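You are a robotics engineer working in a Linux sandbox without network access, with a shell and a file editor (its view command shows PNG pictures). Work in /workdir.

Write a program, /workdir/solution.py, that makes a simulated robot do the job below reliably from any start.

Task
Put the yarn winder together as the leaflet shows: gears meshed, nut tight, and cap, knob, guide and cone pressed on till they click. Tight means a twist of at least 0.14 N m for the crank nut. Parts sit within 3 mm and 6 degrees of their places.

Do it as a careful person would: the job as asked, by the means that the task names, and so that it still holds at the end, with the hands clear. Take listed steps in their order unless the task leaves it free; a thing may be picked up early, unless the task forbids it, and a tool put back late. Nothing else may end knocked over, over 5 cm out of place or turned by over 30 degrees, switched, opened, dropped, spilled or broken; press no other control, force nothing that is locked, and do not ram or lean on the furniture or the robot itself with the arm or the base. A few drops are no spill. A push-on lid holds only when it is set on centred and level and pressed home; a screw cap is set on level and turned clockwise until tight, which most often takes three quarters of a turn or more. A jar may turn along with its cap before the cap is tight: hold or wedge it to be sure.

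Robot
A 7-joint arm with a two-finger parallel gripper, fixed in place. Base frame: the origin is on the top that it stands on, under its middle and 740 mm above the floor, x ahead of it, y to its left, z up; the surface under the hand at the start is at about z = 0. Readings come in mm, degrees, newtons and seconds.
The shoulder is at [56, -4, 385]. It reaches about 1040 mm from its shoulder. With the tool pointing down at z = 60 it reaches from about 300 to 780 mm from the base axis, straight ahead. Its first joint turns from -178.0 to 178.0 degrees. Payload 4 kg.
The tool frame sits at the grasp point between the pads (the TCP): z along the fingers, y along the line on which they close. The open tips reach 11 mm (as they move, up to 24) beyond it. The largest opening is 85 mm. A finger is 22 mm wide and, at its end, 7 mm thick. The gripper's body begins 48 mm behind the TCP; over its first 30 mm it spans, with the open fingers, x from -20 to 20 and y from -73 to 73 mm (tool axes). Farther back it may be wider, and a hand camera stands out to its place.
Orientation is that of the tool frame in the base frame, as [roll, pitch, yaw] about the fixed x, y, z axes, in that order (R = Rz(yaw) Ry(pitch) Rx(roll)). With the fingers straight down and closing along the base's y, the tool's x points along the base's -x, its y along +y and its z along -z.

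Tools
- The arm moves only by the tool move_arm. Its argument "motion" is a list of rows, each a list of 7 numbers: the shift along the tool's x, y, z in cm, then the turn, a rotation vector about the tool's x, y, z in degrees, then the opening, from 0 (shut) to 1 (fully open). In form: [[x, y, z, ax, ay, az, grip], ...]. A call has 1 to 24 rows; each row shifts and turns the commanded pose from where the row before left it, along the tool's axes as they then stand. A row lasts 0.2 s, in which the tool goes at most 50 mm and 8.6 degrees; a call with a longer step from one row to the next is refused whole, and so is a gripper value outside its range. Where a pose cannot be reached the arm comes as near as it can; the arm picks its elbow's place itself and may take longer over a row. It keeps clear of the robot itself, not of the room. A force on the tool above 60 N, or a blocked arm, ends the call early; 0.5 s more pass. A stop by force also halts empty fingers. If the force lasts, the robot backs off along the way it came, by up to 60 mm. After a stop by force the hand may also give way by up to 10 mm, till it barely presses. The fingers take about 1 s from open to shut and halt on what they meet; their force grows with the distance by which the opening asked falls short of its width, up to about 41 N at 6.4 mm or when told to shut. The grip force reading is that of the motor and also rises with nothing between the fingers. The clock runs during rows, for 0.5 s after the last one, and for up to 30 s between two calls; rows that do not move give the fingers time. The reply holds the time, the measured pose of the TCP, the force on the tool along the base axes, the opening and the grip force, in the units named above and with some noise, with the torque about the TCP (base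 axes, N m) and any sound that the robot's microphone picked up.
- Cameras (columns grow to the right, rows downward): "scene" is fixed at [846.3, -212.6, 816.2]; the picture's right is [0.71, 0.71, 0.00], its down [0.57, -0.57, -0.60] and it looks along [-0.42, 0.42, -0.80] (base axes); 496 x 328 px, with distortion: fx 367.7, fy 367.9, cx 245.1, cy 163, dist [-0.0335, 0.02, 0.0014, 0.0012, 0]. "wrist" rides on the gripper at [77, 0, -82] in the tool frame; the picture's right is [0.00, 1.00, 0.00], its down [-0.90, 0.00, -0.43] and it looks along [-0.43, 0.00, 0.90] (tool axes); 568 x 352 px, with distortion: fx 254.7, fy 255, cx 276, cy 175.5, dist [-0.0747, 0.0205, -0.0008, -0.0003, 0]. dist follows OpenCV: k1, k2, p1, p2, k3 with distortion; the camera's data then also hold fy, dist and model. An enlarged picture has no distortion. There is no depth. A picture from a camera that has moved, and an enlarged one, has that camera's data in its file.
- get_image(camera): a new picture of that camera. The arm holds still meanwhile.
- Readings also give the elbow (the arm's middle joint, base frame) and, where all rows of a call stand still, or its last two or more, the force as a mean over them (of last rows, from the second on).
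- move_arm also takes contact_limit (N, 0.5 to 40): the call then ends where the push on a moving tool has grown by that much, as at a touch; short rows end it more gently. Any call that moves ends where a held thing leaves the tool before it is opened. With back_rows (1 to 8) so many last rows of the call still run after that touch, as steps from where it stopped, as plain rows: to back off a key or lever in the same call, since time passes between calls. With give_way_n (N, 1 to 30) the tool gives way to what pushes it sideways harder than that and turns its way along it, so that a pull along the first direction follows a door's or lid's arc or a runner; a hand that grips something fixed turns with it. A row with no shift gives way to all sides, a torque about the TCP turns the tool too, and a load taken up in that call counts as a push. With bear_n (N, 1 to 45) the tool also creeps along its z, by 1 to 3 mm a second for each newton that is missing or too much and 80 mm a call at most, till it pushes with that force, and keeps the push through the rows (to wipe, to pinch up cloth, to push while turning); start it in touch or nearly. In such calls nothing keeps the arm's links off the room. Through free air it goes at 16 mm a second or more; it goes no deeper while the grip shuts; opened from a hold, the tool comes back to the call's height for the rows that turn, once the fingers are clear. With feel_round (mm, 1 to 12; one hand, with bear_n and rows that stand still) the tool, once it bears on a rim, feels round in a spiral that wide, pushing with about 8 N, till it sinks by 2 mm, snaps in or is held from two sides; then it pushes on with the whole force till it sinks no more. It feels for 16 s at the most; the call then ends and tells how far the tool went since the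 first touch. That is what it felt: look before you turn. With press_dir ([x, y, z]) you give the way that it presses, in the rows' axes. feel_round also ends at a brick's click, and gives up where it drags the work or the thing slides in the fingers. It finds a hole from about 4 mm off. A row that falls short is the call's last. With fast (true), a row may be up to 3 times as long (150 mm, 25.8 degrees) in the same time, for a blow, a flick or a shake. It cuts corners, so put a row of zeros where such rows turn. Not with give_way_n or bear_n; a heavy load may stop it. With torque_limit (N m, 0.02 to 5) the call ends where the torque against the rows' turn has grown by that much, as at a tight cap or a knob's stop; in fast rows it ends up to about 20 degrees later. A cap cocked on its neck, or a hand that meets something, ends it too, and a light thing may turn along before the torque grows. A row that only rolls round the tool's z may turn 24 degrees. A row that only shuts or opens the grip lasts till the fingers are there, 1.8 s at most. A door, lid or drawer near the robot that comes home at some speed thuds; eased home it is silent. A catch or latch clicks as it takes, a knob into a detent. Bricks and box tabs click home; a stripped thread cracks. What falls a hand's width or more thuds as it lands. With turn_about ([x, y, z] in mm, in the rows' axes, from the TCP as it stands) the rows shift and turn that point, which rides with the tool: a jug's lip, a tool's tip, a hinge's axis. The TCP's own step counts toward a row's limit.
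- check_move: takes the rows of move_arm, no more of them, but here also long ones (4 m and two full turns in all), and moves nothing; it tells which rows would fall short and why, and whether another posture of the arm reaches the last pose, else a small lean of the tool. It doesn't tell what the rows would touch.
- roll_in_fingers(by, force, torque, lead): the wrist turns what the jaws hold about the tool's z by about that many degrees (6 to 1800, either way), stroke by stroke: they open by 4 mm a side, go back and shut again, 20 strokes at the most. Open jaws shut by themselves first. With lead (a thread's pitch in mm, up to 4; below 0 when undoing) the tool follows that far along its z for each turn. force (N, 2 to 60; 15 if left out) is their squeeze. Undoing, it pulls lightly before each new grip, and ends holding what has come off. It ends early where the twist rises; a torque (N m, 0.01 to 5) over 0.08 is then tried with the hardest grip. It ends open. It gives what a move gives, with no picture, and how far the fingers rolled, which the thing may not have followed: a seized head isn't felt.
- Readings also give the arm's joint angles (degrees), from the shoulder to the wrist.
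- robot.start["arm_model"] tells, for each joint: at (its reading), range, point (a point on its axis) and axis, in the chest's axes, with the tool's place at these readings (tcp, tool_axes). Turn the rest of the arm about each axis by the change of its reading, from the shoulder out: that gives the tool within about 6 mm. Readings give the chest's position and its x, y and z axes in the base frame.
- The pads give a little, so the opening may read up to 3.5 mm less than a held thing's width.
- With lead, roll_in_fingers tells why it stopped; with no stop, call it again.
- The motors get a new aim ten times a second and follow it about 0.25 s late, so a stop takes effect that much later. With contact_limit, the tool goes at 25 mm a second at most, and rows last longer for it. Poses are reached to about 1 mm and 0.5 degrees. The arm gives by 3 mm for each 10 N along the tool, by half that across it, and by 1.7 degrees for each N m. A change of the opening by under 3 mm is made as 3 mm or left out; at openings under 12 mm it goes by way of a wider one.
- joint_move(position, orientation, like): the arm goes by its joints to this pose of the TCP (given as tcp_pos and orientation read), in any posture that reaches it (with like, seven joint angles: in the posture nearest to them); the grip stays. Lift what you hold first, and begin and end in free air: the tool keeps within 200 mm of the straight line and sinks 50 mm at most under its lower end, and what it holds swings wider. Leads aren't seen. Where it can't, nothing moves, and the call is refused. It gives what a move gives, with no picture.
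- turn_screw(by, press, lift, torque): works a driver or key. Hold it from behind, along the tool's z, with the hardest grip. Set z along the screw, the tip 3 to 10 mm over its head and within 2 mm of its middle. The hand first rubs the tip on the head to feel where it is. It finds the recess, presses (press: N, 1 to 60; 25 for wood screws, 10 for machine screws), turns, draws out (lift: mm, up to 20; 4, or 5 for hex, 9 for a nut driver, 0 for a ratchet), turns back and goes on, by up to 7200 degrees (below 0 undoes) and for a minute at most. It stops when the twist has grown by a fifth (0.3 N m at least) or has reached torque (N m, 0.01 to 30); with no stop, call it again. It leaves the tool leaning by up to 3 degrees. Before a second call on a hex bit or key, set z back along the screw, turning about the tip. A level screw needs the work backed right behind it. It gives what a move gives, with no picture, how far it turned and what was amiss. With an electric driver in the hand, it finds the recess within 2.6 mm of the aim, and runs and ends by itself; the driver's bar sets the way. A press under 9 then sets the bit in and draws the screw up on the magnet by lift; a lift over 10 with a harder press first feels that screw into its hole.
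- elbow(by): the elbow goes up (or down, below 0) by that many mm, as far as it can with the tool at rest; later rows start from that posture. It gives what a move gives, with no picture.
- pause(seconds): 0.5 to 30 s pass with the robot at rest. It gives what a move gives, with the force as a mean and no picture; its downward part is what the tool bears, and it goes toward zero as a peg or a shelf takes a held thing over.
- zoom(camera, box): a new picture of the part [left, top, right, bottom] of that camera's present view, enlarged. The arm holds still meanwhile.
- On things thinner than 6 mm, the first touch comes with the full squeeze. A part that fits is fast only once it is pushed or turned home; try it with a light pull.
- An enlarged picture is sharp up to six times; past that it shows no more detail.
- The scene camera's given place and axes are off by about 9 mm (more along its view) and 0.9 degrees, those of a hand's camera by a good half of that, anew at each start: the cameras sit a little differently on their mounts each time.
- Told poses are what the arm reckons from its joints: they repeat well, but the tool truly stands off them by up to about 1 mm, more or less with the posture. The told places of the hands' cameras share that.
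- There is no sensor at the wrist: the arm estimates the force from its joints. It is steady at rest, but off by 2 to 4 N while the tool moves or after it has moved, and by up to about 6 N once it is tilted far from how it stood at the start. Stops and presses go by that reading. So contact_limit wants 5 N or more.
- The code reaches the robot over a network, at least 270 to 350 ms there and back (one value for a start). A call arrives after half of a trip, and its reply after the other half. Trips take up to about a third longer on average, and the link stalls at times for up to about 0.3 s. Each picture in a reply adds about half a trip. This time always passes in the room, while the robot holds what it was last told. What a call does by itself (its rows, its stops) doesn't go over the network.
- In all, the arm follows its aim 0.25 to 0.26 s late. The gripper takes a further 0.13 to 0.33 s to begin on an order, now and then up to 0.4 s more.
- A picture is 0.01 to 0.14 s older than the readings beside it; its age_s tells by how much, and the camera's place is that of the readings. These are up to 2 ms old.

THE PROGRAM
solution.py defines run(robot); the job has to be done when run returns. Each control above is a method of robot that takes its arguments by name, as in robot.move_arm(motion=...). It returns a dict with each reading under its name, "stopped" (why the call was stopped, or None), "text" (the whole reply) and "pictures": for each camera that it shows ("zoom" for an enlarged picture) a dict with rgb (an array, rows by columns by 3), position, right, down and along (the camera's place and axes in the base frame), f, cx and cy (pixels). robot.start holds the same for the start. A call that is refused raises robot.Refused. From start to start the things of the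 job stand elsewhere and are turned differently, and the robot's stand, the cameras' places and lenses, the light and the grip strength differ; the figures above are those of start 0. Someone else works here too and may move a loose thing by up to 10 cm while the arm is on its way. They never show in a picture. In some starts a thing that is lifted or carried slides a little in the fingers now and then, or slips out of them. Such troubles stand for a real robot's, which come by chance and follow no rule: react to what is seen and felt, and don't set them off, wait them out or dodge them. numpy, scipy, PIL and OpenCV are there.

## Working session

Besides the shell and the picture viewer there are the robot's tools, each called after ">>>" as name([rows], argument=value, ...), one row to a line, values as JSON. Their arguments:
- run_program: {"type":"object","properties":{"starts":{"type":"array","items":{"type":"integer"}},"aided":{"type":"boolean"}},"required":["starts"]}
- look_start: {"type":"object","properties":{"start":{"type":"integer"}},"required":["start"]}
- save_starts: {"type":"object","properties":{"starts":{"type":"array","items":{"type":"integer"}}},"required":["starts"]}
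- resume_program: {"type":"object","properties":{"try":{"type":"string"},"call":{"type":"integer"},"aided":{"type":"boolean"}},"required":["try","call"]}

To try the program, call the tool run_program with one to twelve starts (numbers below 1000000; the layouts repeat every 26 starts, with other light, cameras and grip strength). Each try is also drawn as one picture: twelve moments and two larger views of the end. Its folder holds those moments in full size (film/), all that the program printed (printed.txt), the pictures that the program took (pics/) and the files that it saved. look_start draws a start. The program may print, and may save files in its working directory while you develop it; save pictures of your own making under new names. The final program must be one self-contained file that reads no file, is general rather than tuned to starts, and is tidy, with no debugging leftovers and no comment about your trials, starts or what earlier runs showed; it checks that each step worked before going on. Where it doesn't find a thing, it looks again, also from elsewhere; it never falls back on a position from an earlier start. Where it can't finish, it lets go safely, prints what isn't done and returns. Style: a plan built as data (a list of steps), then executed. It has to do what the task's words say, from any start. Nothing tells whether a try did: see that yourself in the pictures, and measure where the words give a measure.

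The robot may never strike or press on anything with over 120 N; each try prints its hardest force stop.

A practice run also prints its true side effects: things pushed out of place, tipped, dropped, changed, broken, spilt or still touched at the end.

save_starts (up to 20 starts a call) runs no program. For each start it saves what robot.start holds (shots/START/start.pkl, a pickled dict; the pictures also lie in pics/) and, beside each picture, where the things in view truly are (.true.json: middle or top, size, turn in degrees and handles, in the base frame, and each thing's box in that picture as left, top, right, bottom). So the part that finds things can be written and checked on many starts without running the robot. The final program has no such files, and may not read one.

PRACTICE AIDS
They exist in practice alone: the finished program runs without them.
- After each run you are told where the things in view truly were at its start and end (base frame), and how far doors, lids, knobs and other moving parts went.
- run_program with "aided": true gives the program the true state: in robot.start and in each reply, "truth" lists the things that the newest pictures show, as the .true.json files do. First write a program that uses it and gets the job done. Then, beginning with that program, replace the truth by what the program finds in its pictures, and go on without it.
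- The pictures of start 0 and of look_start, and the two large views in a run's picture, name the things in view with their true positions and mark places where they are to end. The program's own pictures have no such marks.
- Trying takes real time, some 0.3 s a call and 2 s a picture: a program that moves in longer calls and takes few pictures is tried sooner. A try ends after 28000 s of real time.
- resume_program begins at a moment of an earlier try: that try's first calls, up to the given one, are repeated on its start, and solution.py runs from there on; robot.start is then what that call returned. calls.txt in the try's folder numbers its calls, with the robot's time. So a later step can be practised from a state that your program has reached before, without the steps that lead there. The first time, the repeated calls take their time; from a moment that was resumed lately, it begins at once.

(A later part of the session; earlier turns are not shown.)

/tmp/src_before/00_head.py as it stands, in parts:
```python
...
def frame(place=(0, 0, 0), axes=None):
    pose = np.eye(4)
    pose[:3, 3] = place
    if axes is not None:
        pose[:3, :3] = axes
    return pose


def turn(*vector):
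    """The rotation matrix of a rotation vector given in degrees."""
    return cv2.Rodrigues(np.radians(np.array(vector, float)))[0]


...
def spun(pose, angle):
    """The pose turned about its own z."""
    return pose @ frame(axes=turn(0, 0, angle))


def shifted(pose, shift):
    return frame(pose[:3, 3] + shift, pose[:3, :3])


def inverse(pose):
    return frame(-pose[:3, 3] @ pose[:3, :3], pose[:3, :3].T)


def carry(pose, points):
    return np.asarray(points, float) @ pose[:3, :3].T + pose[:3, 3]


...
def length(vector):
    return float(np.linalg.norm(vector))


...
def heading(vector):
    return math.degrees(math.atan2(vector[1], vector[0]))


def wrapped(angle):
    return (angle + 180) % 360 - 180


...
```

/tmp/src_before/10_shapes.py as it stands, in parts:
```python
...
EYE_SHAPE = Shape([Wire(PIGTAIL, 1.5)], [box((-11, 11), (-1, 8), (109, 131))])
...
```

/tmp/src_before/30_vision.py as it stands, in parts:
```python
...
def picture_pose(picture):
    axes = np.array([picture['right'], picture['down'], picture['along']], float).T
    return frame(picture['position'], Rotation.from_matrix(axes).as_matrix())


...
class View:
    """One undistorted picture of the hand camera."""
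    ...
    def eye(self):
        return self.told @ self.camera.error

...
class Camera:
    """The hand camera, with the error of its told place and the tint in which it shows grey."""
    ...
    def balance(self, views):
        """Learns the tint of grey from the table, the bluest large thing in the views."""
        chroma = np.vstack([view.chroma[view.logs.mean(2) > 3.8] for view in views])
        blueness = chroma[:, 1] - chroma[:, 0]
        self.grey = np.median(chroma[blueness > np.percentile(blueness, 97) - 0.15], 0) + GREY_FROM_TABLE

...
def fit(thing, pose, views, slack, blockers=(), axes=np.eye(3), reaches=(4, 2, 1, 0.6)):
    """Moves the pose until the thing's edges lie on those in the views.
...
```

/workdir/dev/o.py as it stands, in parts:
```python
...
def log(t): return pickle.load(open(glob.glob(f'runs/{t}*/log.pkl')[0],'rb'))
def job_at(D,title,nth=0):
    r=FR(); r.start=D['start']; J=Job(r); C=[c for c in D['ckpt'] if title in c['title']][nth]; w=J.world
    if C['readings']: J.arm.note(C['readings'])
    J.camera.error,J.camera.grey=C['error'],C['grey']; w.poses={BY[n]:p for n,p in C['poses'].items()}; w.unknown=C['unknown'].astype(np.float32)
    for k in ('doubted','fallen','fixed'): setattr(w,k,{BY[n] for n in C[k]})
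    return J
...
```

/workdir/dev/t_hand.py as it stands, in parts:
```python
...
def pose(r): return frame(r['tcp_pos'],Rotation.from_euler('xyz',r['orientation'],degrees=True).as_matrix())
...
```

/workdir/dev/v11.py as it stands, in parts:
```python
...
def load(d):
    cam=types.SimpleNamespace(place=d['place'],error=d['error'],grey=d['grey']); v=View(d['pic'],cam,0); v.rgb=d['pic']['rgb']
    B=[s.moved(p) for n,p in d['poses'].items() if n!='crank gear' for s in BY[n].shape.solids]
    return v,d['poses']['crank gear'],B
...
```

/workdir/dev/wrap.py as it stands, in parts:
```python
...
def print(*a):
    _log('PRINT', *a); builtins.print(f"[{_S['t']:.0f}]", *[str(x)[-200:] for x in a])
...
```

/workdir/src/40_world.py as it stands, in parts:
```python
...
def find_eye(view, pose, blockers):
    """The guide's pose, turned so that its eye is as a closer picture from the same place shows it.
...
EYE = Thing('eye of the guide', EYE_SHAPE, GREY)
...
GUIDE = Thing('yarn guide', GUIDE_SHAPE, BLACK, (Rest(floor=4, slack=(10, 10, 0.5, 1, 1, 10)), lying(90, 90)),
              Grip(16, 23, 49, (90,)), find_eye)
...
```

>>> run_program(starts=[1012,1013,1014,1015,1016,1017,1018,1019,1020,1021,1022,1023])

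```text
start 1012: the program ran to its end; ended at 845 s after 336 calls; force stops 0; side effects: none; picture: runs/042_start1012/film.png
truly, at the start (base frame, mm): small gear middle [451.0, -127.0, 27.0], turned 161.0 degrees; idler gear middle [252.0, -106.0, 12.0], turned -122.0 degrees; crank gear middle [146.0, -229.0, 13.0], turned 27.0 degrees; crank nut middle [375.0, -646.0, 8.0], turned -25.0 degrees; axle cap middle [219.0, -349.0, 8.0], turned 170.0 degrees; crank knob middle [317.0, -818.0, 9.0], turned 143.0 degrees; yarn guide middle [221.0, -634.0, 69.0], turned -121.0 degrees; winding cone middle [244.0, -452.0, 34.0], turned 69.0 degrees; peg block middle [246.0, -591.0, 17.0], turned -121.0 degrees
truly, at the end (base frame, mm): small gear middle [295.0, -330.0, 45.0], turned 137.0 degrees; idler gear middle [295.0, -375.0, 30.0], turned -163.0 degrees; crank gear middle [295.0, -443.0, 31.0], turned -133.0 degrees; crank nut middle [295.0, -443.0, 50.0], turned -71.0 degrees; axle cap middle [295.0, -375.0, 51.0], turned -172.0 degrees; crank knob middle [276.0, -463.0, 48.0], turned -152.0 degrees; yarn guide middle [296.0, -255.0, 82.0], turned -90.0 degrees; winding cone middle [296.0, -334.0, 114.0], turned 92.0 degrees; leaflet middle [555.0, -503.0, 133.0], turned -85.0 degrees; peg block middle [246.0, -591.0, 17.0], turned -121.0 degrees

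start 1013: the program ran to its end; ended at 955 s after 376 calls; force stops 0; side effects: none; picture: runs/042_start1013/film.png
truly, at the start (base frame, mm): small gear middle [407.0, 403.0, 27.0], turned 77.0 degrees; idler gear middle [130.0, 341.0, 12.0], turned 146.0 degrees; crank gear middle [288.0, 177.0, 13.0], turned -78.0 degrees; crank nut middle [471.0, 152.0, 8.0], turned -177.0 degrees; axle cap middle [419.0, 204.0, 8.0], turned -174.0 degrees; crank knob middle [739.0, 499.0, 9.0], turned 158.0 degrees; yarn guide middle [766.0, 273.0, 69.0], turned -21.0 degrees; winding cone middle [693.0, 246.0, 44.0], turned 144.0 degrees; peg block middle [720.0, 291.0, 17.0], turned -21.0 degrees
truly, at the end (base frame, mm): small gear middle [380.0, 295.0, 45.0], turned 25.0 degrees; idler gear middle [426.0, 295.0, 30.0], turned 92.0 degrees; crank gear middle [493.0, 295.0, 31.0], turned -60.0 degrees; crank nut middle [493.0, 295.0, 50.0], turned -178.0 degrees; axle cap middle [426.0, 295.0, 51.0], turned -169.0 degrees; crank knob middle [507.0, 271.0, 48.0], turned -7.0 degrees; yarn guide middle [305.0, 295.0, 82.0], turned 3.0 degrees; winding cone middle [383.0, 299.0, 114.0], turned -122.0 degrees; leaflet middle [401.0, 556.0, 133.0], turned -2.0 degrees; peg block middle [720.0, 291.0, 17.0], turned -21.0 degrees
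press on the cone: the winding cone is not where it was seen

start 1014: the program ran to its end; ended at 957 s after 360 calls; force stops 0; side effects: none; picture: runs/042_start1014/film.png
truly, at the start (base frame, mm): small gear middle [486.0, 365.0, 27.0], turned -62.0 degrees; idler gear middle [64.0, 281.0, 12.0], turned 165.0 degrees; crank gear middle [397.0, 100.0, 13.0], turned 139.0 degrees; crank nut middle [421.0, 364.0, 8.0], turned 151.0 degrees; axle cap middle [726.0, 174.0, 8.0], turned 143.0 degrees; crank knob middle [547.0, 130.0, 9.0], turned -142.0 degrees; yarn guide middle [722.0, 291.0, 69.0], turned 2.0 degrees; winding cone middle [532.0, 351.0, 39.0], turned 17.0 degrees
truly, at the end (base frame, mm): small gear middle [380.0, 245.0, 45.0], turned 28.0 degrees; idler gear middle [425.0, 245.0, 30.0], turned 155.0 degrees; crank gear middle [493.0, 245.0, 31.0], turned -45.0 degrees; crank nut middle [493.0, 245.0, 50.0], turned 142.0 degrees; axle cap middle [425.0, 245.0, 51.0], turned 144.0 degrees; crank knob middle [513.0, 225.0, 48.0], turned -59.0 degrees; yarn guide middle [305.0, 245.0, 82.0], turned -4.0 degrees; winding cone middle [378.0, 248.0, 114.0], turned -56.0 degrees; leaflet middle [406.0, 510.0, 133.0], turned 2.0 degrees; peg block middle [673.0, 289.0, 17.0], turned 2.0 degrees
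put on the small gear: the small gear slipped out of the fingers
put on the small gear: the small gear is not where it was seen

start 1015: the program ran to its end; ended at 829 s after 320 calls; force stops 0; side effects: none; picture: runs/042_start1015/film.png
truly, at the start (base frame, mm): small gear middle [408.0, 135.0, 27.0], turned -89.0 degrees; idler gear middle [320.0, 217.0, 12.0], turned -25.0 degrees; crank gear middle [504.0, 344.0, 13.0], turned 101.0 degrees; crank nut middle [911.0, 196.0, 8.0], turned -126.0 degrees; axle cap middle [624.0, 92.0, 8.0], turned 52.0 degrees; crank knob middle [776.0, -31.0, 9.0], turned 85.0 degrees; yarn guide middle [801.0, 265.0, 69.0], turned -6.0 degrees; winding cone middle [604.0, 127.0, 38.0], turned -49.0 degrees; leaflet middle [480.0, 508.0, 133.0], turned 0.0 degrees; flower painting middle [15.0, 355.0, 60.0], turned 0.0 degrees; peg stand middle [45.0, 235.0, 13.0], turned 0.0 degrees
truly, at the end (base frame, mm): small gear middle [480.0, 245.0, 45.0], turned -71.0 degrees; idler gear middle [525.0, 245.0, 30.0], turned -60.0 degrees; crank gear middle [593.0, 245.0, 31.0], turned -41.0 degrees; crank nut middle [593.0, 245.0, 50.0], turned -140.0 degrees; axle cap middle [525.0, 245.0, 51.0], turned 68.0 degrees; crank knob middle [614.0, 227.0, 48.0], turned -61.0 degrees; yarn guide middle [405.0, 245.0, 82.0], turned -2.0 degrees; winding cone middle [476.0, 247.0, 114.0], turned -32.0 degrees; leaflet middle [480.0, 508.0, 133.0], turned 0.0 degrees; peg block middle [751.0, 269.0, 17.0], turned -6.0 degrees
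mesh the idler gear: the idler gear is not where it was seen

start 1016: the program ran to its end; ended at 813 s after 303 calls; force stops 0; side effects: none; picture: runs/042_start1016/film.png
truly, at the start (base frame, mm): small gear middle [363.0, 397.0, 27.0], turned -113.0 degrees; idler gear middle [272.0, 315.0, 12.0], turned 7.0 degrees; crank gear middle [417.0, 155.0, 13.0], turned -2.0 degrees; crank nut middle [579.0, 426.0, 8.0], turned -56.0 degrees; axle cap middle [530.0, 215.0, 8.0], turned 129.0 degrees; crank knob middle [648.0, 414.0, 9.0], turned 29.0 degrees; yarn guide middle [851.0, 259.0, 69.0], turned 27.0 degrees; winding cone middle [602.0, 369.0, 30.0], turned 106.0 degrees
truly, at the end (base frame, mm): small gear middle [480.0, 295.0, 45.0], turned -134.0 degrees; idler gear middle [526.0, 294.0, 30.0], turned -7.0 degrees; crank gear middle [593.0, 295.0, 31.0], turned -32.0 degrees; crank nut middle [593.0, 295.0, 50.0], turned -59.0 degrees; axle cap middle [526.0, 295.0, 51.0], turned 127.0 degrees; crank knob middle [617.0, 280.0, 48.0], turned 101.0 degrees; yarn guide middle [405.0, 295.0, 82.0], turned -1.0 degrees; winding cone middle [484.0, 296.0, 114.0], turned -167.0 degrees; peg block middle [808.0, 236.0, 17.0], turned 28.0 degrees; leaflet middle [520.0, 573.0, 133.0], turned 0.0 degrees

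start 1017: the program ran to its end; ended at 787 s after 307 calls; force stops 0; side effects: none; picture: runs/042_start1017/film.png
truly, at the start (base frame, mm): small gear middle [300.0, 251.0, 27.0], turned -61.0 degrees; idler gear middle [440.0, 403.0, 12.0], turned -48.0 degrees; crank gear middle [191.0, 329.0, 13.0], turned 50.0 degrees; crank nut middle [516.0, 411.0, 8.0], turned -163.0 degrees; axle cap middle [607.0, 399.0, 8.0], turned -10.0 degrees; crank knob middle [832.0, 262.0, 9.0], turned 136.0 degrees; yarn guide middle [808.0, 353.0, 69.0], turned -6.0 degrees; winding cone middle [618.0, 223.0, 30.0], turned -43.0 degrees; flower painting middle [-35.0, 405.0, 60.0], turned 0.0 degrees; ledge peg middle [19.0, 285.0, 25.0], turned 0.0 degrees; slotted block middle [-35.0, 405.0, 10.0], turned 0.0 degrees; peg stand middle [-5.0, 285.0, 13.0], turned 0.0 degrees; brass nut middle [25.0, 200.0, 8.0], turned 180.0 degrees; leaflet middle [470.0, 574.0, 133.0], turned 0.0 degrees
truly, at the end (base frame, mm): small gear middle [430.0, 295.0, 45.0], turned -76.0 degrees; idler gear middle [475.0, 295.0, 30.0], turned -26.0 degrees; crank gear middle [543.0, 295.0, 31.0], turned -42.0 degrees; crank nut middle [543.0, 295.0, 50.0], turned -178.0 degrees; axle cap middle [476.0, 295.0, 51.0], turned 38.0 degrees; crank knob middle [564.0, 276.0, 48.0], turned -38.0 degrees; yarn guide middle [355.0, 295.0, 82.0], turned 0.0 degrees; winding cone middle [433.0, 298.0, 114.0], turned -136.0 degrees; leaflet middle [470.0, 574.0, 133.0], turned 0.0 degrees; peg block middle [759.0, 358.0, 17.0], turned -6.0 degrees
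mesh the crank gear: the crank gear slipped out of the fingers
mesh the crank gear: the crank gear is not where it was seen

start 1018: the program ran to its end; ended at 872 s after 348 calls; force stops 0; side effects: none; picture: runs/042_start1018/film.png
truly, at the start (base frame, mm): small gear middle [328.0, 352.0, 27.0], turned -141.0 degrees; idler gear middle [508.0, 107.0, 12.0], turned 141.0 degrees; crank gear middle [328.0, 108.0, 13.0], turned -84.0 degrees; crank nut middle [524.0, 348.0, 8.0], turned 96.0 degrees; axle cap middle [579.0, 176.0, 8.0], turned 44.0 degrees; crank knob middle [566.0, 400.0, 9.0], turned -115.0 degrees; yarn guide middle [924.0, 370.0, 69.0], turned 4.0 degrees; winding cone middle [697.0, 110.0, 39.0], turned 92.0 degrees
truly, at the end (base frame, mm): small gear middle [530.0, 295.0, 45.0], turned -144.0 degrees; idler gear middle [576.0, 295.0, 30.0], turned -176.0 degrees; crank gear middle [643.0, 295.0, 31.0], turned -43.0 degrees; crank nut middle [643.0, 295.0, 50.0], turned 123.0 degrees; axle cap middle [575.0, 295.0, 51.0], turned 44.0 degrees; crank knob middle [663.0, 276.0, 48.0], turned 145.0 degrees; yarn guide middle [455.0, 295.0, 82.0], turned 0.0 degrees; winding cone middle [531.0, 299.0, 114.0], turned -103.0 degrees; leaflet middle [577.0, 555.0, 133.0], turned -1.0 degrees

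start 1019: the program ran to its end; ended at 958 s after 385 calls; force stops 0; side effects: none; picture: runs/042_start1019/film.png
truly, at the start (base frame, mm): small gear middle [457.0, 320.0, 27.0], turned -136.0 degrees; idler gear middle [249.0, 339.0, 12.0], turned 75.0 degrees; crank gear middle [151.0, 233.0, 13.0], turned 107.0 degrees; crank nut middle [765.0, 231.0, 8.0], turned -62.0 degrees; axle cap middle [481.0, 95.0, 8.0], turned 77.0 degrees; crank knob middle [458.0, 143.0, 9.0], turned 72.0 degrees; yarn guide middle [759.0, 348.0, 69.0], turned 2.0 degrees; winding cone middle [532.0, 98.0, 39.0], turned 15.0 degrees
truly, at the end (base frame, mm): small gear middle [430.0, 245.0, 45.0], turned -136.0 degrees; idler gear middle [475.0, 245.0, 30.0], turned 14.0 degrees; crank gear middle [543.0, 245.0, 31.0], turned -36.0 degrees; crank nut middle [543.0, 245.0, 50.0], turned -91.0 degrees; axle cap middle [475.0, 245.0, 51.0], turned 46.0 degrees; crank knob middle [566.0, 228.0, 48.0], turned -113.0 degrees; yarn guide middle [355.0, 245.0, 82.0], turned 2.0 degrees; winding cone middle [427.0, 249.0, 115.0], turned -56.0 degrees; leaflet middle [470.0, 524.0, 133.0], turned 0.0 degrees; peg block middle [709.0, 346.0, 17.0], turned 2.0 degrees
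press in the guide: the yarn guide slipped out of the fingers

start 1020: the program ran to its end; ended at 783 s after 289 calls; force stops 0; side effects: none; picture: runs/042_start1020/film.png
truly, at the start (base frame, mm): small gear middle [428.0, 166.0, 27.0], turned -86.0 degrees; idler gear middle [246.0, 201.0, 12.0], turned 87.0 degrees; crank gear middle [394.0, 64.0, 13.0], turned 96.0 degrees; crank nut middle [650.0, 155.0, 8.0], turned -24.0 degrees; axle cap middle [716.0, 162.0, 8.0], turned -21.0 degrees; crank knob middle [507.0, 84.0, 9.0], turned -130.0 degrees; yarn guide middle [765.0, 263.0, 69.0], turned -17.0 degrees; winding cone middle [875.0, 145.0, 33.0], turned 175.0 degrees; flower painting middle [-35.0, 355.0, 60.0], turned 0.0 degrees; leaflet middle [525.0, 476.0, 133.0], turned 6.0 degrees
truly, at the end (base frame, mm): small gear middle [430.0, 245.0, 45.0], turned -71.0 degrees; idler gear middle [475.0, 245.0, 30.0], turned 87.0 degrees; crank gear middle [543.0, 245.0, 31.0], turned -42.0 degrees; crank nut middle [543.0, 245.0, 50.0], turned -9.0 degrees; axle cap middle [475.0, 245.0, 51.0], turned -33.0 degrees; crank knob middle [564.0, 226.0, 48.0], turned -56.0 degrees; yarn guide middle [355.0, 245.0, 82.0], turned -1.0 degrees; winding cone middle [430.0, 249.0, 114.0], turned -92.0 degrees; leaflet middle [525.0, 476.0, 133.0], turned 6.0 degrees; peg block middle [718.0, 278.0, 17.0], turned -18.0 degrees

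start 1021: the program ran to its end; ended at 958 s after 392 calls; force stops 0; side effects: none; picture: runs/042_start1021/film.png
truly, at the start (base frame, mm): small gear middle [550.0, -21.0, 27.0], turned -9.0 degrees; idler gear middle [806.0, 168.0, 12.0], turned -15.0 degrees; crank gear middle [559.0, 200.0, 13.0], turned 122.0 degrees; crank nut middle [391.0, 143.0, 8.0], turned -28.0 degrees; axle cap middle [354.0, 73.0, 8.0], turned 117.0 degrees; crank knob middle [484.0, -104.0, 9.0], turned 96.0 degrees; yarn guide middle [223.0, -236.0, 69.0], turned -174.0 degrees; winding cone middle [342.0, -194.0, 43.0], turned 100.0 degrees; brass nut middle [689.0, 407.0, 8.0], turned 45.0 degrees
truly, at the end (base frame, mm): small gear middle [470.0, 53.0, 45.0], turned 8.0 degrees; idler gear middle [438.0, 21.0, 30.0], turned -74.0 degrees; crank gear middle [390.0, -27.0, 31.0], turned 177.0 degrees; crank nut middle [390.0, -27.0, 50.0], turned -52.0 degrees; axle cap middle [438.0, 21.0, 51.0], turned 102.0 degrees; crank knob middle [362.0, -26.0, 48.0], turned -179.0 degrees; yarn guide middle [524.0, 106.0, 82.0], turned -135.0 degrees; winding cone middle [474.0, 55.0, 114.0], turned -150.0 degrees; leaflet middle [628.0, -156.0, 133.0], turned -136.0 degrees; peg block middle [273.0, -230.0, 17.0], turned -174.0 degrees
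press on the knob: the crank knob slipped out of the fingers

start 1022: the program ran to its end; ended at 800 s after 317 calls; force stops 0; side effects: none; picture: runs/042_start1022/film.png
truly, at the start (base frame, mm): small gear middle [50.0, 366.0, 27.0], turned 60.0 degrees; idler gear middle [323.0, 391.0, 12.0], turned -165.0 degrees; crank gear middle [341.0, 180.0, 13.0], turned -115.0 degrees; crank nut middle [630.0, 189.0, 8.0], turned -4.0 degrees; axle cap middle [461.0, 199.0, 8.0], turned 122.0 degrees; crank knob middle [797.0, 136.0, 9.0], turned 87.0 degrees; yarn guide middle [711.0, 326.0, 69.0], turned -18.0 degrees; winding cone middle [509.0, 307.0, 40.0], turned -55.0 degrees; leaflet middle [347.0, 557.0, 133.0], turned 3.0 degrees
truly, at the end (base frame, mm): small gear middle [330.0, 295.0, 45.0], turned 3.0 degrees; idler gear middle [376.0, 295.0, 30.0], turned -157.0 degrees; crank gear middle [443.0, 295.0, 31.0], turned -43.0 degrees; crank nut middle [443.0, 295.0, 50.0], turned -4.0 degrees; axle cap middle [376.0, 295.0, 51.0], turned 153.0 degrees; crank knob middle [464.0, 276.0, 48.0], turned -49.0 degrees; yarn guide middle [255.0, 295.0, 82.0], turned -1.0 degrees; winding cone middle [331.0, 299.0, 114.0], turned -106.0 degrees; leaflet middle [347.0, 557.0, 133.0], turned 3.0 degrees; peg block middle [663.0, 341.0, 17.0], turned -18.0 degrees

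start 1023: the program ran to its end; ended at 946 s after 391 calls; force stops 0; side effects: none; picture: runs/042_start1023/film.png
truly, at the start (base frame, mm): small gear middle [486.0, 392.0, 27.0], turned 96.0 degrees; crank gear middle [387.0, 46.0, 13.0], turned -154.0 degrees; crank nut middle [568.0, 431.0, 8.0], turned 87.0 degrees; axle cap middle [725.0, 269.0, 8.0], turned -106.0 degrees; crank knob middle [689.0, 390.0, 9.0], turned -38.0 degrees; yarn guide middle [887.0, 357.0, 69.0], turned -3.0 degrees; winding cone middle [662.0, 202.0, 38.0], turned -55.0 degrees; leaflet middle [570.0, 573.0, 133.0], turned 0.0 degrees; peg block middle [837.0, 360.0, 17.0], turned -3.0 degrees
truly, at the end (base frame, mm): small gear middle [530.0, 295.0, 45.0], turned 81.0 degrees; idler gear middle [575.0, 294.0, 30.0], turned -127.0 degrees; crank gear middle [643.0, 295.0, 31.0], turned -40.0 degrees; crank nut middle [643.0, 295.0, 50.0], turned 72.0 degrees; axle cap middle [576.0, 295.0, 51.0], turned 44.0 degrees; crank knob middle [665.0, 277.0, 48.0], turned -86.0 degrees; yarn guide middle [455.0, 295.0, 82.0], turned 1.0 degrees; winding cone middle [528.0, 299.0, 114.0], turned -59.0 degrees; leaflet middle [570.0, 573.0, 133.0], turned 0.0 degrees; peg block middle [838.0, 360.0, 17.0], turned -3.0 degrees
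mesh the idler gear: the idler gear slipped out of the fingers
press in the guide: the yarn guide slipped out of the fingers
press in the guide: there is no way to take the yarn guide
```

View /workdir/runs/042_start1023/film.png

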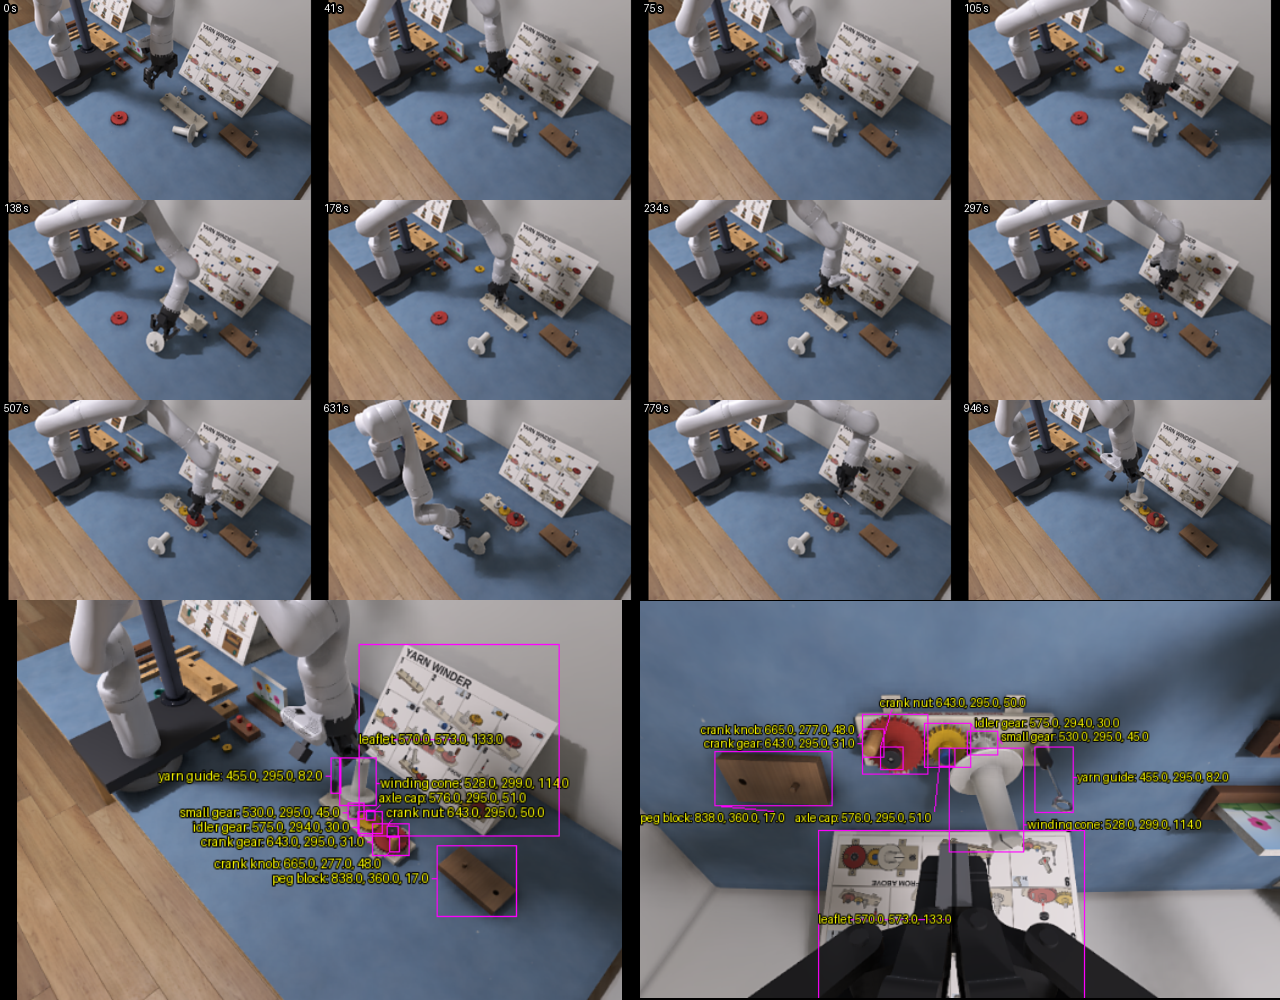

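>>> run_program(starts=[1024,1025,1026,1027,1028,1029,1030,1031,1032,1033,1034,1035])

```text
start 1024: the program ran to its end; ended at 763 s after 278 calls; force stops 0; side effects: none; picture: runs/043_start1024/film.png
truly, at the start (base frame, mm): small gear middle [341.0, 127.0, 27.0], turned 86.0 degrees; idler gear middle [211.0, 330.0, 12.0], turned 127.0 degrees; crank gear middle [431.0, 142.0, 13.0], turned 20.0 degrees; crank nut middle [615.0, 128.0, 8.0], turned -161.0 degrees; axle cap middle [402.0, 412.0, 8.0], turned -130.0 degrees; crank knob middle [732.0, 111.0, 9.0], turned -58.0 degrees; yarn guide middle [716.0, 374.0, 69.0], turned -6.0 degrees; winding cone middle [609.0, 199.0, 38.0], turned 97.0 degrees; flower painting middle [-85.0, 405.0, 60.0], turned 0.0 degrees; leaflet middle [413.0, 570.0, 133.0], turned 0.0 degrees; ledge peg middle [-31.0, 285.0, 25.0], turned 0.0 degrees; slotted block middle [-85.0, 405.0, 10.0], turned 0.0 degrees; peg stand middle [-55.0, 285.0, 13.0], turned 0.0 degrees; ledge peg middle [-79.0, 285.0, 25.0], turned 0.0 degrees
truly, at the end (base frame, mm): small gear middle [380.0, 295.0, 45.0], turned 98.0 degrees; idler gear middle [426.0, 295.0, 30.0], turned 123.0 degrees; crank gear middle [493.0, 295.0, 31.0], turned -43.0 degrees; crank nut middle [493.0, 295.0, 50.0], turned -146.0 degrees; axle cap middle [426.0, 295.0, 51.0], turned -133.0 degrees; crank knob middle [514.0, 276.0, 48.0], turned -89.0 degrees; yarn guide middle [305.0, 295.0, 82.0], turned 4.0 degrees; winding cone middle [379.0, 299.0, 114.0], turned -74.0 degrees; leaflet middle [413.0, 570.0, 133.0], turned 0.0 degrees; peg block middle [667.0, 379.0, 17.0], turned -6.0 degrees

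start 1025: the program ran to its end; ended at 774 s after 282 calls; force stops 0; side effects: none; picture: runs/043_start1025/film.png
truly, at the start (base frame, mm): small gear middle [283.0, 139.0, 27.0], turned -5.0 degrees; idler gear middle [127.0, 474.0, 12.0], turned 4.0 degrees; crank gear middle [304.0, 404.0, 13.0], turned -108.0 degrees; crank nut middle [581.0, 201.0, 8.0], turned -165.0 degrees; axle cap middle [695.0, 91.0, 8.0], turned -72.0 degrees; crank knob middle [477.0, 423.0, 9.0], turned -94.0 degrees; yarn guide middle [759.0, 293.0, 69.0], turned -17.0 degrees; winding cone middle [386.0, 101.0, 39.0], turned 159.0 degrees; leaflet middle [420.0, 574.0, 133.0], turned 0.0 degrees
truly, at the end (base frame, mm): small gear middle [380.0, 295.0, 45.0], turned -13.0 degrees; idler gear middle [425.0, 295.0, 30.0], turned -68.0 degrees; crank gear middle [493.0, 295.0, 31.0], turned -36.0 degrees; crank nut middle [493.0, 295.0, 50.0], turned -165.0 degrees; axle cap middle [426.0, 295.0, 51.0], turned -74.0 degrees; crank knob middle [516.0, 279.0, 48.0], turned -68.0 degrees; yarn guide middle [305.0, 295.0, 82.0], turned -3.0 degrees; winding cone middle [376.0, 296.0, 114.0], turned -15.0 degrees; leaflet middle [420.0, 574.0, 133.0], turned 0.0 degrees; peg block middle [711.0, 308.0, 17.0], turned -17.0 degrees
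put on the nut: the fingers did not close on the crank nut

start 1026: the program ran to its end; ended at 964 s after 363 calls; force stops 0; side effects: none; picture: runs/043_start1026/film.png
truly, at the start (base frame, mm): small gear middle [200.0, 221.0, 27.0], turned 152.0 degrees; idler gear middle [295.0, 400.0, 12.0], turned -98.0 degrees; crank gear middle [505.0, 123.0, 13.0], turned 86.0 degrees; crank nut middle [581.0, 341.0, 8.0], turned -68.0 degrees; axle cap middle [757.0, 117.0, 8.0], turned 133.0 degrees; crank knob middle [823.0, 165.0, 9.0], turned -131.0 degrees; yarn guide middle [851.0, 306.0, 69.0], turned -2.0 degrees; winding cone middle [689.0, 107.0, 39.0], turned -178.0 degrees; leaflet middle [568.0, 491.0, 133.0], turned -3.0 degrees; ledge peg middle [119.0, 235.0, 25.0], turned 0.0 degrees; flower painting middle [65.0, 355.0, 60.0], turned 0.0 degrees; peg stand middle [95.0, 235.0, 13.0], turned 0.0 degrees; brass nut middle [125.0, 150.0, 8.0], turned 180.0 degrees
truly, at the end (base frame, mm): small gear middle [530.0, 245.0, 45.0], turned -136.0 degrees; idler gear middle [575.0, 244.0, 30.0], turned -104.0 degrees; crank gear middle [643.0, 245.0, 31.0], turned -33.0 degrees; crank nut middle [643.0, 245.0, 50.0], turned -68.0 degrees; axle cap middle [575.0, 245.0, 51.0], turned 133.0 degrees; crank knob middle [667.0, 230.0, 48.0], turned -158.0 degrees; yarn guide middle [455.0, 245.0, 82.0], turned -1.0 degrees; winding cone middle [527.0, 249.0, 115.0], turned -60.0 degrees; leaflet middle [568.0, 491.0, 133.0], turned -3.0 degrees; peg block middle [801.0, 308.0, 17.0], turned -2.0 degrees
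put on the small gear: the small gear slipped out of the fingers
put on the small gear: the fingers met something beside the small gear

start 1027: the program ran to its end; ended at 787 s after 297 calls; force stops 0; side effects: none; picture: runs/043_start1027/film.png
truly, at the start (base frame, mm): small gear middle [349.0, -122.0, 27.0], turned 26.0 degrees; idler gear middle [300.0, -29.0, 12.0], turned -2.0 degrees; crank gear middle [415.0, 56.0, 13.0], turned 169.0 degrees; crank nut middle [650.0, -392.0, 8.0], turned 176.0 degrees; axle cap middle [619.0, -311.0, 8.0], turned 65.0 degrees; crank knob middle [691.0, -160.0, 9.0], turned -114.0 degrees; yarn guide middle [810.0, -348.0, 69.0], turned -47.0 degrees; winding cone middle [473.0, -124.0, 37.0], turned -165.0 degrees
truly, at the end (base frame, mm): small gear middle [512.0, -95.0, 45.0], turned 13.0 degrees; idler gear middle [545.0, -128.0, 30.0], turned -23.0 degrees; crank gear middle [593.0, -175.0, 31.0], turned -87.0 degrees; crank nut middle [593.0, -176.0, 50.0], turned -139.0 degrees; axle cap middle [545.0, -128.0, 51.0], turned 108.0 degrees; crank knob middle [594.0, -203.0, 48.0], turned -104.0 degrees; yarn guide middle [460.0, -42.0, 82.0], turned -45.0 degrees; winding cone middle [516.0, -99.0, 114.0], turned 134.0 degrees; leaflet middle [738.0, 73.0, 133.0], turned -45.0 degrees; peg block middle [776.0, -313.0, 17.0], turned -47.0 degrees

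start 1028: the program ran to its end; ended at 856 s after 333 calls; force stops 0; side effects: none; picture: runs/043_start1028/film.png
truly, at the start (base frame, mm): small gear middle [182.0, 364.0, 27.0], turned 27.0 degrees; idler gear middle [457.0, 174.0, 12.0], turned -73.0 degrees; crank gear middle [185.0, 223.0, 13.0], turned -151.0 degrees; crank nut middle [716.0, 142.0, 8.0], turned 123.0 degrees; axle cap middle [284.0, 171.0, 8.0], turned 102.0 degrees; crank knob middle [546.0, 197.0, 9.0], turned 25.0 degrees; yarn guide middle [788.0, 319.0, 69.0], turned 6.0 degrees; winding cone middle [548.0, 318.0, 28.0], turned -179.0 degrees; leaflet middle [345.0, 552.0, 133.0], turned 1.0 degrees; ledge peg middle [-31.0, 285.0, 25.0], turned 0.0 degrees; flower painting middle [-85.0, 405.0, 60.0], turned 0.0 degrees; peg stand middle [-55.0, 285.0, 13.0], turned 0.0 degrees; slotted block middle [-85.0, 405.0, 10.0], turned 0.0 degrees; ledge peg middle [-79.0, 285.0, 25.0], turned 0.0 degrees
truly, at the end (base frame, mm): small gear middle [380.0, 295.0, 45.0], turned -88.0 degrees; idler gear middle [425.0, 295.0, 30.0], turned -52.0 degrees; crank gear middle [493.0, 295.0, 31.0], turned -36.0 degrees; crank nut middle [493.0, 295.0, 50.0], turned 121.0 degrees; axle cap middle [426.0, 295.0, 51.0], turned 73.0 degrees; crank knob middle [516.0, 279.0, 48.0], turned -49.0 degrees; yarn guide middle [305.0, 295.0, 82.0], turned 5.0 degrees; winding cone middle [376.0, 293.0, 114.0], turned 26.0 degrees; leaflet middle [345.0, 552.0, 133.0], turned 1.0 degrees; peg block middle [739.0, 314.0, 17.0], turned 6.0 degrees
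put on the small gear: the small gear slipped out of the fingers

start 1029: the program ran to its end; ended at 774 s after 282 calls; force stops 0; side effects: none; picture: runs/043_start1029/film.png
truly, at the start (base frame, mm): small gear middle [202.0, 451.0, 27.0], turned 102.0 degrees; idler gear middle [261.0, 337.0, 12.0], turned -66.0 degrees; crank gear middle [361.0, 121.0, 13.0], turned -29.0 degrees; crank nut middle [564.0, 180.0, 8.0], turned -130.0 degrees; axle cap middle [659.0, 391.0, 8.0], turned 147.0 degrees; crank knob middle [667.0, 229.0, 9.0], turned -60.0 degrees; yarn guide middle [859.0, 374.0, 69.0], turned 24.0 degrees; winding cone middle [688.0, 347.0, 33.0], turned 164.0 degrees
truly, at the end (base frame, mm): small gear middle [480.0, 295.0, 45.0], turned 58.0 degrees; idler gear middle [525.0, 295.0, 30.0], turned -111.0 degrees; crank gear middle [593.0, 295.0, 31.0], turned -40.0 degrees; crank nut middle [593.0, 295.0, 50.0], turned -116.0 degrees; axle cap middle [526.0, 295.0, 51.0], turned -153.0 degrees; crank knob middle [615.0, 277.0, 48.0], turned -79.0 degrees; yarn guide middle [405.0, 295.0, 82.0], turned 0.0 degrees; winding cone middle [480.0, 299.0, 114.0], turned -91.0 degrees; leaflet middle [571.0, 543.0, 133.0], turned -1.0 degrees; peg block middle [813.0, 353.0, 17.0], turned 24.0 degrees

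start 1030: the program ran to its end; ended at 857 s after 314 calls; force stops 0; side effects: none; picture: runs/043_start1030/film.png
truly, at the start (base frame, mm): small gear middle [196.0, 367.0, 27.0], turned -177.0 degrees; idler gear middle [280.0, 415.0, 12.0], turned -166.0 degrees; crank gear middle [227.0, 176.0, 13.0], turned -24.0 degrees; crank nut middle [380.0, 188.0, 8.0], turned 136.0 degrees; axle cap middle [554.0, 205.0, 8.0], turned 95.0 degrees; crank knob middle [509.0, 180.0, 9.0], turned 42.0 degrees; yarn guide middle [754.0, 352.0, 69.0], turned 0.0 degrees; winding cone middle [791.0, 95.0, 36.0], turned 90.0 degrees; flower painting middle [-35.0, 405.0, 60.0], turned 0.0 degrees; leaflet middle [470.0, 574.0, 133.0], turned 0.0 degrees; slotted block middle [-35.0, 405.0, 10.0], turned 0.0 degrees
truly, at the end (base frame, mm): small gear middle [430.0, 295.0, 45.0], turned -175.0 degrees; idler gear middle [475.0, 295.0, 30.0], turned -156.0 degrees; crank gear middle [543.0, 295.0, 31.0], turned -44.0 degrees; crank nut middle [543.0, 295.0, 50.0], turned 121.0 degrees; axle cap middle [476.0, 295.0, 51.0], turned 110.0 degrees; crank knob middle [563.0, 275.0, 48.0], turned -62.0 degrees; yarn guide middle [355.0, 295.0, 82.0], turned -1.0 degrees; winding cone middle [435.0, 296.0, 114.0], turned -166.0 degrees; peg block middle [705.0, 351.0, 17.0], turned 0.0 degrees; leaflet middle [470.0, 574.0, 133.0], turned 0.0 degrees

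start 1031: the program ran to its end; ended at 783 s after 298 calls; force stops 0; side effects: none; picture: runs/043_start1031/film.png
truly, at the start (base frame, mm): small gear middle [557.0, 43.0, 27.0], turned 92.0 degrees; idler gear middle [277.0, -85.0, 12.0], turned 78.0 degrees; crank gear middle [413.0, -164.0, 13.0], turned 33.0 degrees; crank nut middle [625.0, -82.0, 8.0], turned -32.0 degrees; axle cap middle [623.0, -305.0, 8.0], turned 102.0 degrees; crank knob middle [601.0, -147.0, 9.0], turned -51.0 degrees; yarn guide middle [766.0, -247.0, 69.0], turned -29.0 degrees; winding cone middle [467.0, -200.0, 39.0], turned 105.0 degrees; leaflet middle [667.0, 144.0, 133.0], turned -45.0 degrees
truly, at the end (base frame, mm): small gear middle [442.0, -25.0, 45.0], turned 79.0 degrees; idler gear middle [474.0, -57.0, 30.0], turned 45.0 degrees; crank gear middle [522.0, -105.0, 31.0], turned -66.0 degrees; crank nut middle [522.0, -105.0, 50.0], turned -32.0 degrees; axle cap middle [474.0, -57.0, 51.0], turned 133.0 degrees; crank knob middle [533.0, -130.0, 48.0], turned 39.0 degrees; yarn guide middle [389.0, 29.0, 82.0], turned -45.0 degrees; winding cone middle [439.0, -28.0, 114.0], turned 45.0 degrees; leaflet middle [667.0, 144.0, 133.0], turned -45.0 degrees; peg block middle [722.0, -223.0, 17.0], turned -29.0 degrees

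start 1032: the program ran to its end; ended at 879 s after 334 calls; force stops 0; side effects: none; picture: runs/043_start1032/film.png
truly, at the start (base frame, mm): small gear middle [228.0, 308.0, 27.0], turned 111.0 degrees; idler gear middle [464.0, 187.0, 12.0], turned 64.0 degrees; crank gear middle [353.0, 162.0, 13.0], turned 107.0 degrees; crank nut middle [681.0, 144.0, 8.0], turned -178.0 degrees; axle cap middle [589.0, 142.0, 8.0], turned -176.0 degrees; crank knob middle [514.0, 61.0, 9.0], turned -99.0 degrees; yarn guide middle [811.0, 359.0, 69.0], turned 10.0 degrees; winding cone middle [653.0, 270.0, 41.0], turned 54.0 degrees; flower painting middle [15.0, 405.0, 60.0], turned 0.0 degrees; leaflet middle [594.0, 537.0, 133.0], turned 0.0 degrees; slotted block middle [15.0, 405.0, 10.0], turned 0.0 degrees
truly, at the end (base frame, mm): small gear middle [480.0, 295.0, 45.0], turned 70.0 degrees; idler gear middle [525.0, 294.0, 30.0], turned 92.0 degrees; crank gear middle [593.0, 295.0, 31.0], turned -33.0 degrees; crank nut middle [593.0, 295.0, 50.0], turned -163.0 degrees; axle cap middle [526.0, 295.0, 51.0], turned -69.0 degrees; crank knob middle [617.0, 280.0, 48.0], turned -78.0 degrees; yarn guide middle [405.0, 295.0, 82.0], turned 0.0 degrees; winding cone middle [484.0, 297.0, 114.0], turned -151.0 degrees; leaflet middle [594.0, 537.0, 133.0], turned 0.0 degrees; peg block middle [763.0, 350.0, 17.0], turned 10.0 degrees
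press on the cap: the axle cap slipped out of the fingers

start 1033: the program ran to its end; ended at 846 s after 330 calls; force stops 0; side effects: none; picture: runs/043_start1033/film.png
truly, at the start (base frame, mm): idler gear middle [154.0, 239.0, 12.0], turned -27.0 degrees; crank gear middle [435.0, 58.0, 13.0], turned -113.0 degrees; crank nut middle [590.0, 75.0, 8.0], turned -180.0 degrees; axle cap middle [575.0, 332.0, 8.0], turned -163.0 degrees; crank knob middle [484.0, 168.0, 9.0], turned 173.0 degrees; yarn guide middle [872.0, 310.0, 69.0], turned -2.0 degrees; winding cone middle [771.0, 189.0, 33.0], turned -138.0 degrees
truly, at the end (base frame, mm): small gear middle [480.0, 245.0, 45.0], turned -133.0 degrees; idler gear middle [526.0, 244.0, 30.0], turned -89.0 degrees; crank gear middle [593.0, 245.0, 31.0], turned -43.0 degrees; crank nut middle [593.0, 245.0, 50.0], turned -165.0 degrees; axle cap middle [525.0, 245.0, 51.0], turned 167.0 degrees; crank knob middle [614.0, 226.0, 48.0], turned 115.0 degrees; yarn guide middle [405.0, 245.0, 82.0], turned 0.0 degrees; winding cone middle [482.0, 248.0, 114.0], turned -120.0 degrees; leaflet middle [519.0, 516.0, 133.0], turned -2.0 degrees; peg block middle [822.0, 311.0, 17.0], turned -2.0 degrees
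press on the cap: the axle cap is not where it was seen

start 1034: the program ran to its end; ended at 834 s after 320 calls; force stops 0; side effects: none; picture: runs/043_start1034/film.png
truly, at the start (base frame, mm): small gear middle [333.0, 225.0, 27.0], turned -32.0 degrees; idler gear middle [395.0, 358.0, 12.0], turned -113.0 degrees; crank gear middle [189.0, 195.0, 13.0], turned 43.0 degrees; crank nut middle [868.0, 66.0, 8.0], turned -40.0 degrees; axle cap middle [727.0, 26.0, 8.0], turned -171.0 degrees; crank knob middle [436.0, 121.0, 9.0], turned -167.0 degrees; yarn guide middle [847.0, 261.0, 69.0], turned -1.0 degrees; winding cone middle [582.0, 343.0, 38.0], turned 165.0 degrees; leaflet middle [520.0, 523.0, 133.0], turned 0.0 degrees
truly, at the end (base frame, mm): small gear middle [480.0, 245.0, 45.0], turned -18.0 degrees; idler gear middle [525.0, 244.0, 30.0], turned -161.0 degrees; crank gear middle [593.0, 245.0, 31.0], turned -39.0 degrees; crank nut middle [593.0, 245.0, 50.0], turned -40.0 degrees; axle cap middle [525.0, 245.0, 51.0], turned -171.0 degrees; crank knob middle [615.0, 227.0, 48.0], turned -63.0 degrees; yarn guide middle [405.0, 245.0, 82.0], turned 4.0 degrees; winding cone middle [481.0, 249.0, 114.0], turned -94.0 degrees; leaflet middle [520.0, 523.0, 133.0], turned 0.0 degrees; peg block middle [798.0, 262.0, 17.0], turned -1.0 degrees

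start 1035: the program ran to its end; ended at 867 s after 330 calls; force stops 0; side effects: none; picture: runs/043_start1035/film.png
truly, at the start (base frame, mm): small gear middle [584.0, 177.0, 27.0], turned 17.0 degrees; idler gear middle [607.0, 321.0, 12.0], turned 60.0 degrees; crank gear middle [415.0, 248.0, 13.0], turned 20.0 degrees; crank nut middle [468.0, -103.0, 8.0], turned 118.0 degrees; axle cap middle [500.0, -66.0, 8.0], turned -51.0 degrees; crank knob middle [320.0, 110.0, 9.0], turned -92.0 degrees; yarn guide middle [210.0, -232.0, 69.0], turned -101.0 degrees; winding cone middle [497.0, 119.0, 37.0], turned 40.0 degrees; leaflet middle [629.0, -139.0, 133.0], turned -135.0 degrees
truly, at the end (base frame, mm): small gear middle [470.0, 53.0, 45.0], turned -11.0 degrees; idler gear middle [438.0, 21.0, 30.0], turned 22.0 degrees; crank gear middle [390.0, -27.0, 31.0], turned -180.0 degrees; crank nut middle [390.0, -27.0, 50.0], turned 133.0 degrees; axle cap middle [438.0, 21.0, 51.0], turned -38.0 degrees; crank knob middle [362.0, -27.0, 48.0], turned -104.0 degrees; yarn guide middle [524.0, 106.0, 82.0], turned -136.0 degrees; winding cone middle [466.0, 52.0, 114.0], turned 14.0 degrees; leaflet middle [629.0, -139.0, 133.0], turned -135.0 degrees; peg block middle [219.0, -183.0, 17.0], turned -101.0 degrees
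```

```bash
cd /workdir && cat > dev/g11.py <<'E'
import sys; sys.path.insert(0,'dev')
from o import *
import json,os
from types import SimpleNamespace as NS
# start: (guide x, y, heading at start, error at the end)
T={1000:(851,306,-2,-2),1001:(810,-348,-47,0),1002:(788,319,6,0),1003:(858,374,24,0),1004:(754,352,0,6),1005:(766,-247,-29,0),1006:(811,359,10,0),1007:(872,310,-2,1),1008:(847,261,-1,-1),1009:(210,-232,-101,-1),1010:(799,363,5,0),1011:(721,-265,-45,-1),
1012:(221,-634,-121,0),1013:(766,273,-21,3),1014:(722,291,2,-4),1015:(801,265,-6,-2),1016:(851,259,27,-1),1017:(808,353,-6,0),1018:(924,370,4,0),1020:(765,263,-17,-1),1021:(223,-236,-174,0),1022:(711,326,-18,-1),
1024:(716,374,-6,4),1025:(759,293,-17,-3),1026:(851,306,-2,-1),1027:(810,-348,-47,0),1028:(788,319,6,5),1029:(859,374,24,0),1030:(754,352,0,-1),1031:(766,-247,-29,0),1032:(811,359,10,0),1033:(872,310,-2,0),1034:(847,261,-1,4),1035:(210,-232,-101,-1)}
place=frame((77,0,-82),turn(0,-25.5,0)@turn(0,0,90))
D=log('041_start1004'); place=job_at(D,'',-1).camera.place
def one(s):
    d=glob.glob(f'runs/04[023]_start{s}/pics')[0]; F=sorted(glob.glob(d+'/*_zoom.json')); P=[json.load(open(f)) for f in F]
    def pic(i): return dict(P[i],rgb=cv2.imread(F[i][:-4]+'png')[:,:,::-1].copy())
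    cam=NS(place=place,error=frame(),grey=None); Camera.balance(cam,[View(pic(i),cam,0) for i in range(3)])
    x,y,h,end=T[s]; pose=frame((x,y,4),turn(0,0,h)); eye=carry(pose,EYE_SHAPE.middle); hit=None
    for i,p in enumerate(P):
        l=carry(inverse(picture_pose(p)),eye); u=l[:2]/l[2]*p['f']+(p['cx'],p['cy'])
        if p['f']>700 and l[2]>0 and l[2]<260 and length(u-(284,176))<70 and i>len(P)/2: hit=i
    if hit is None: return None
    v1,v2=View(pic(hit-1),cam,0),View(pic(hit),cam,0)
    b=max((fit(GUIDE,shifted(pose,(a,c,0)),[v1],(10,10,4,1,1,3)) for a in (-5,0,5) for c in (-5,0,5)),key=lambda f:f.support)
    return dict(run=str(s),n=hit,pic=pic(hit),gap=0,pose=b.pose,err=frame(),grey=cam.grey,place=place,true=h,end=end,score=b.score)
def est(e):
    cam=NS(place=e['place'],error=e['err'],grey=e['grey']); v=View(e['pic'],cam,e['gap']); cam.close=lambda a,b: v; pose=e['pose']
    A=[fit(EYE,spun(pose,a+5),[v],(1.5,1.5,1,.3,.3,8),[],pose[:3,:3],reaches=(2,1,.6,.6)) for a in range(0,360,12)]; b=max(A,key=lambda f:f.support)
    return f"{e['run']} az {wrapped(heading(v.eye[:3,3]-pose[:3,3])-e['true']):5.0f} sup {b.support:3.0f} body {e['score']:.2f} old {wrapped(heading(b.pose[:3,0])-e['true']):5.1f} new {wrapped(heading(find_eye(v,spun(pose,5),[])[:3,0])-e['true']):5.1f}  end {e['end']}"
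from multiprocessing import Pool
with Pool(2) as P:
    E=[e for e in P.map(one,list(T)) if e]; pickle.dump(E,open('out/eyes2.pkl','wb'))
    for l in P.map(est,E): print(l)
E
OMP_NUM_THREADS=1 timeout 560 python3 dev/g11.py
```

```text
1000 az   170 sup  30 body 0.62 old  -2.1 new  -1.5  end -2
1001 az  -102 sup  26 body 0.51 old   3.4 new   2.0  end 0
1002 az   144 sup  33 body 0.41 old  -5.7 new  -4.7  end 0
1003 az  -141 sup   7 body 0.38 old 166.0 new 159.2  end 0
1004 az   179 sup  27 body 0.57 old   3.3 new   0.0  end 6
1005 az  -120 sup  30 body 0.44 old   4.4 new   3.7  end 0
1006 az   169 sup  36 body 0.59 old  -0.4 new  -0.5  end 0
1007 az   152 sup   0 body 0.44 old -13.4 new  15.7  end 1
1008 az   179 sup  27 body 0.59 old  -4.3 new  -2.6  end -1
1009 az   102 sup  34 body 0.63 old  -0.7 new   0.2  end -1
1010 az   175 sup  28 body 0.62 old   2.2 new   0.6  end 0
1011 az   133 sup  29 body 0.48 old  -3.6 new   0.2  end -1
1012 az  -176 sup  25 body 0.54 old  -0.1 new  -0.7  end 0
1013 az   120 sup  30 body 0.41 old  -0.9 new  -2.5  end 3
1014 az   174 sup  14 body 0.48 old   4.4 new   4.3  end -4
1015 az   175 sup  30 body 0.54 old   4.1 new   3.0  end -2
1016 az  -149 sup  34 body 0.45 old  -0.6 new  -1.1  end -1
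1017 az  -175 sup  25 body 0.58 old  -1.3 new  -1.8  end 0
1018 az   174 sup  25 body 0.58 old  -2.5 new  -1.6  end 0
1020 az  -163 sup  32 body 0.52 old   1.0 new   0.8  end -1
1021 az   174 sup  30 body 0.53 old   5.5 new   4.5  end 0
1022 az  -161 sup  27 body 0.53 old   2.4 new   2.2  end -1
1024 az  -176 sup  27 body 0.54 old   0.0 new  -0.5  end 4
1025 az  -165 sup  20 body 0.56 old  -0.1 new   0.1  end -3
1026 az   168 sup  36 body 0.59 old   0.4 new   0.2  end -1
1027 az  -104 sup   8 body 0.39 old -165.2 new -162.9  end 0
1028 az   141 sup  28 body 0.45 old  -1.3 new  -0.9  end 5
1029 az  -141 sup  40 body 0.47 old   0.5 new   0.0  end 0
1030 az   178 sup  27 body 0.55 old   3.3 new   1.2  end -1
1031 az  -121 sup  32 body 0.39 old  -0.0 new  -0.6  end 0
1032 az  -130 sup  31 body 0.50 old  -1.9 new  -2.3  end 0
1033 az   152 sup  31 body 0.46 old   0.1 new   0.1  end 0
1034 az  -179 sup  30 body 0.63 old  -4.5 new  -4.3  end 4
1035 az   102 sup  29 body 0.59 old   2.8 new   3.7  end -1
```

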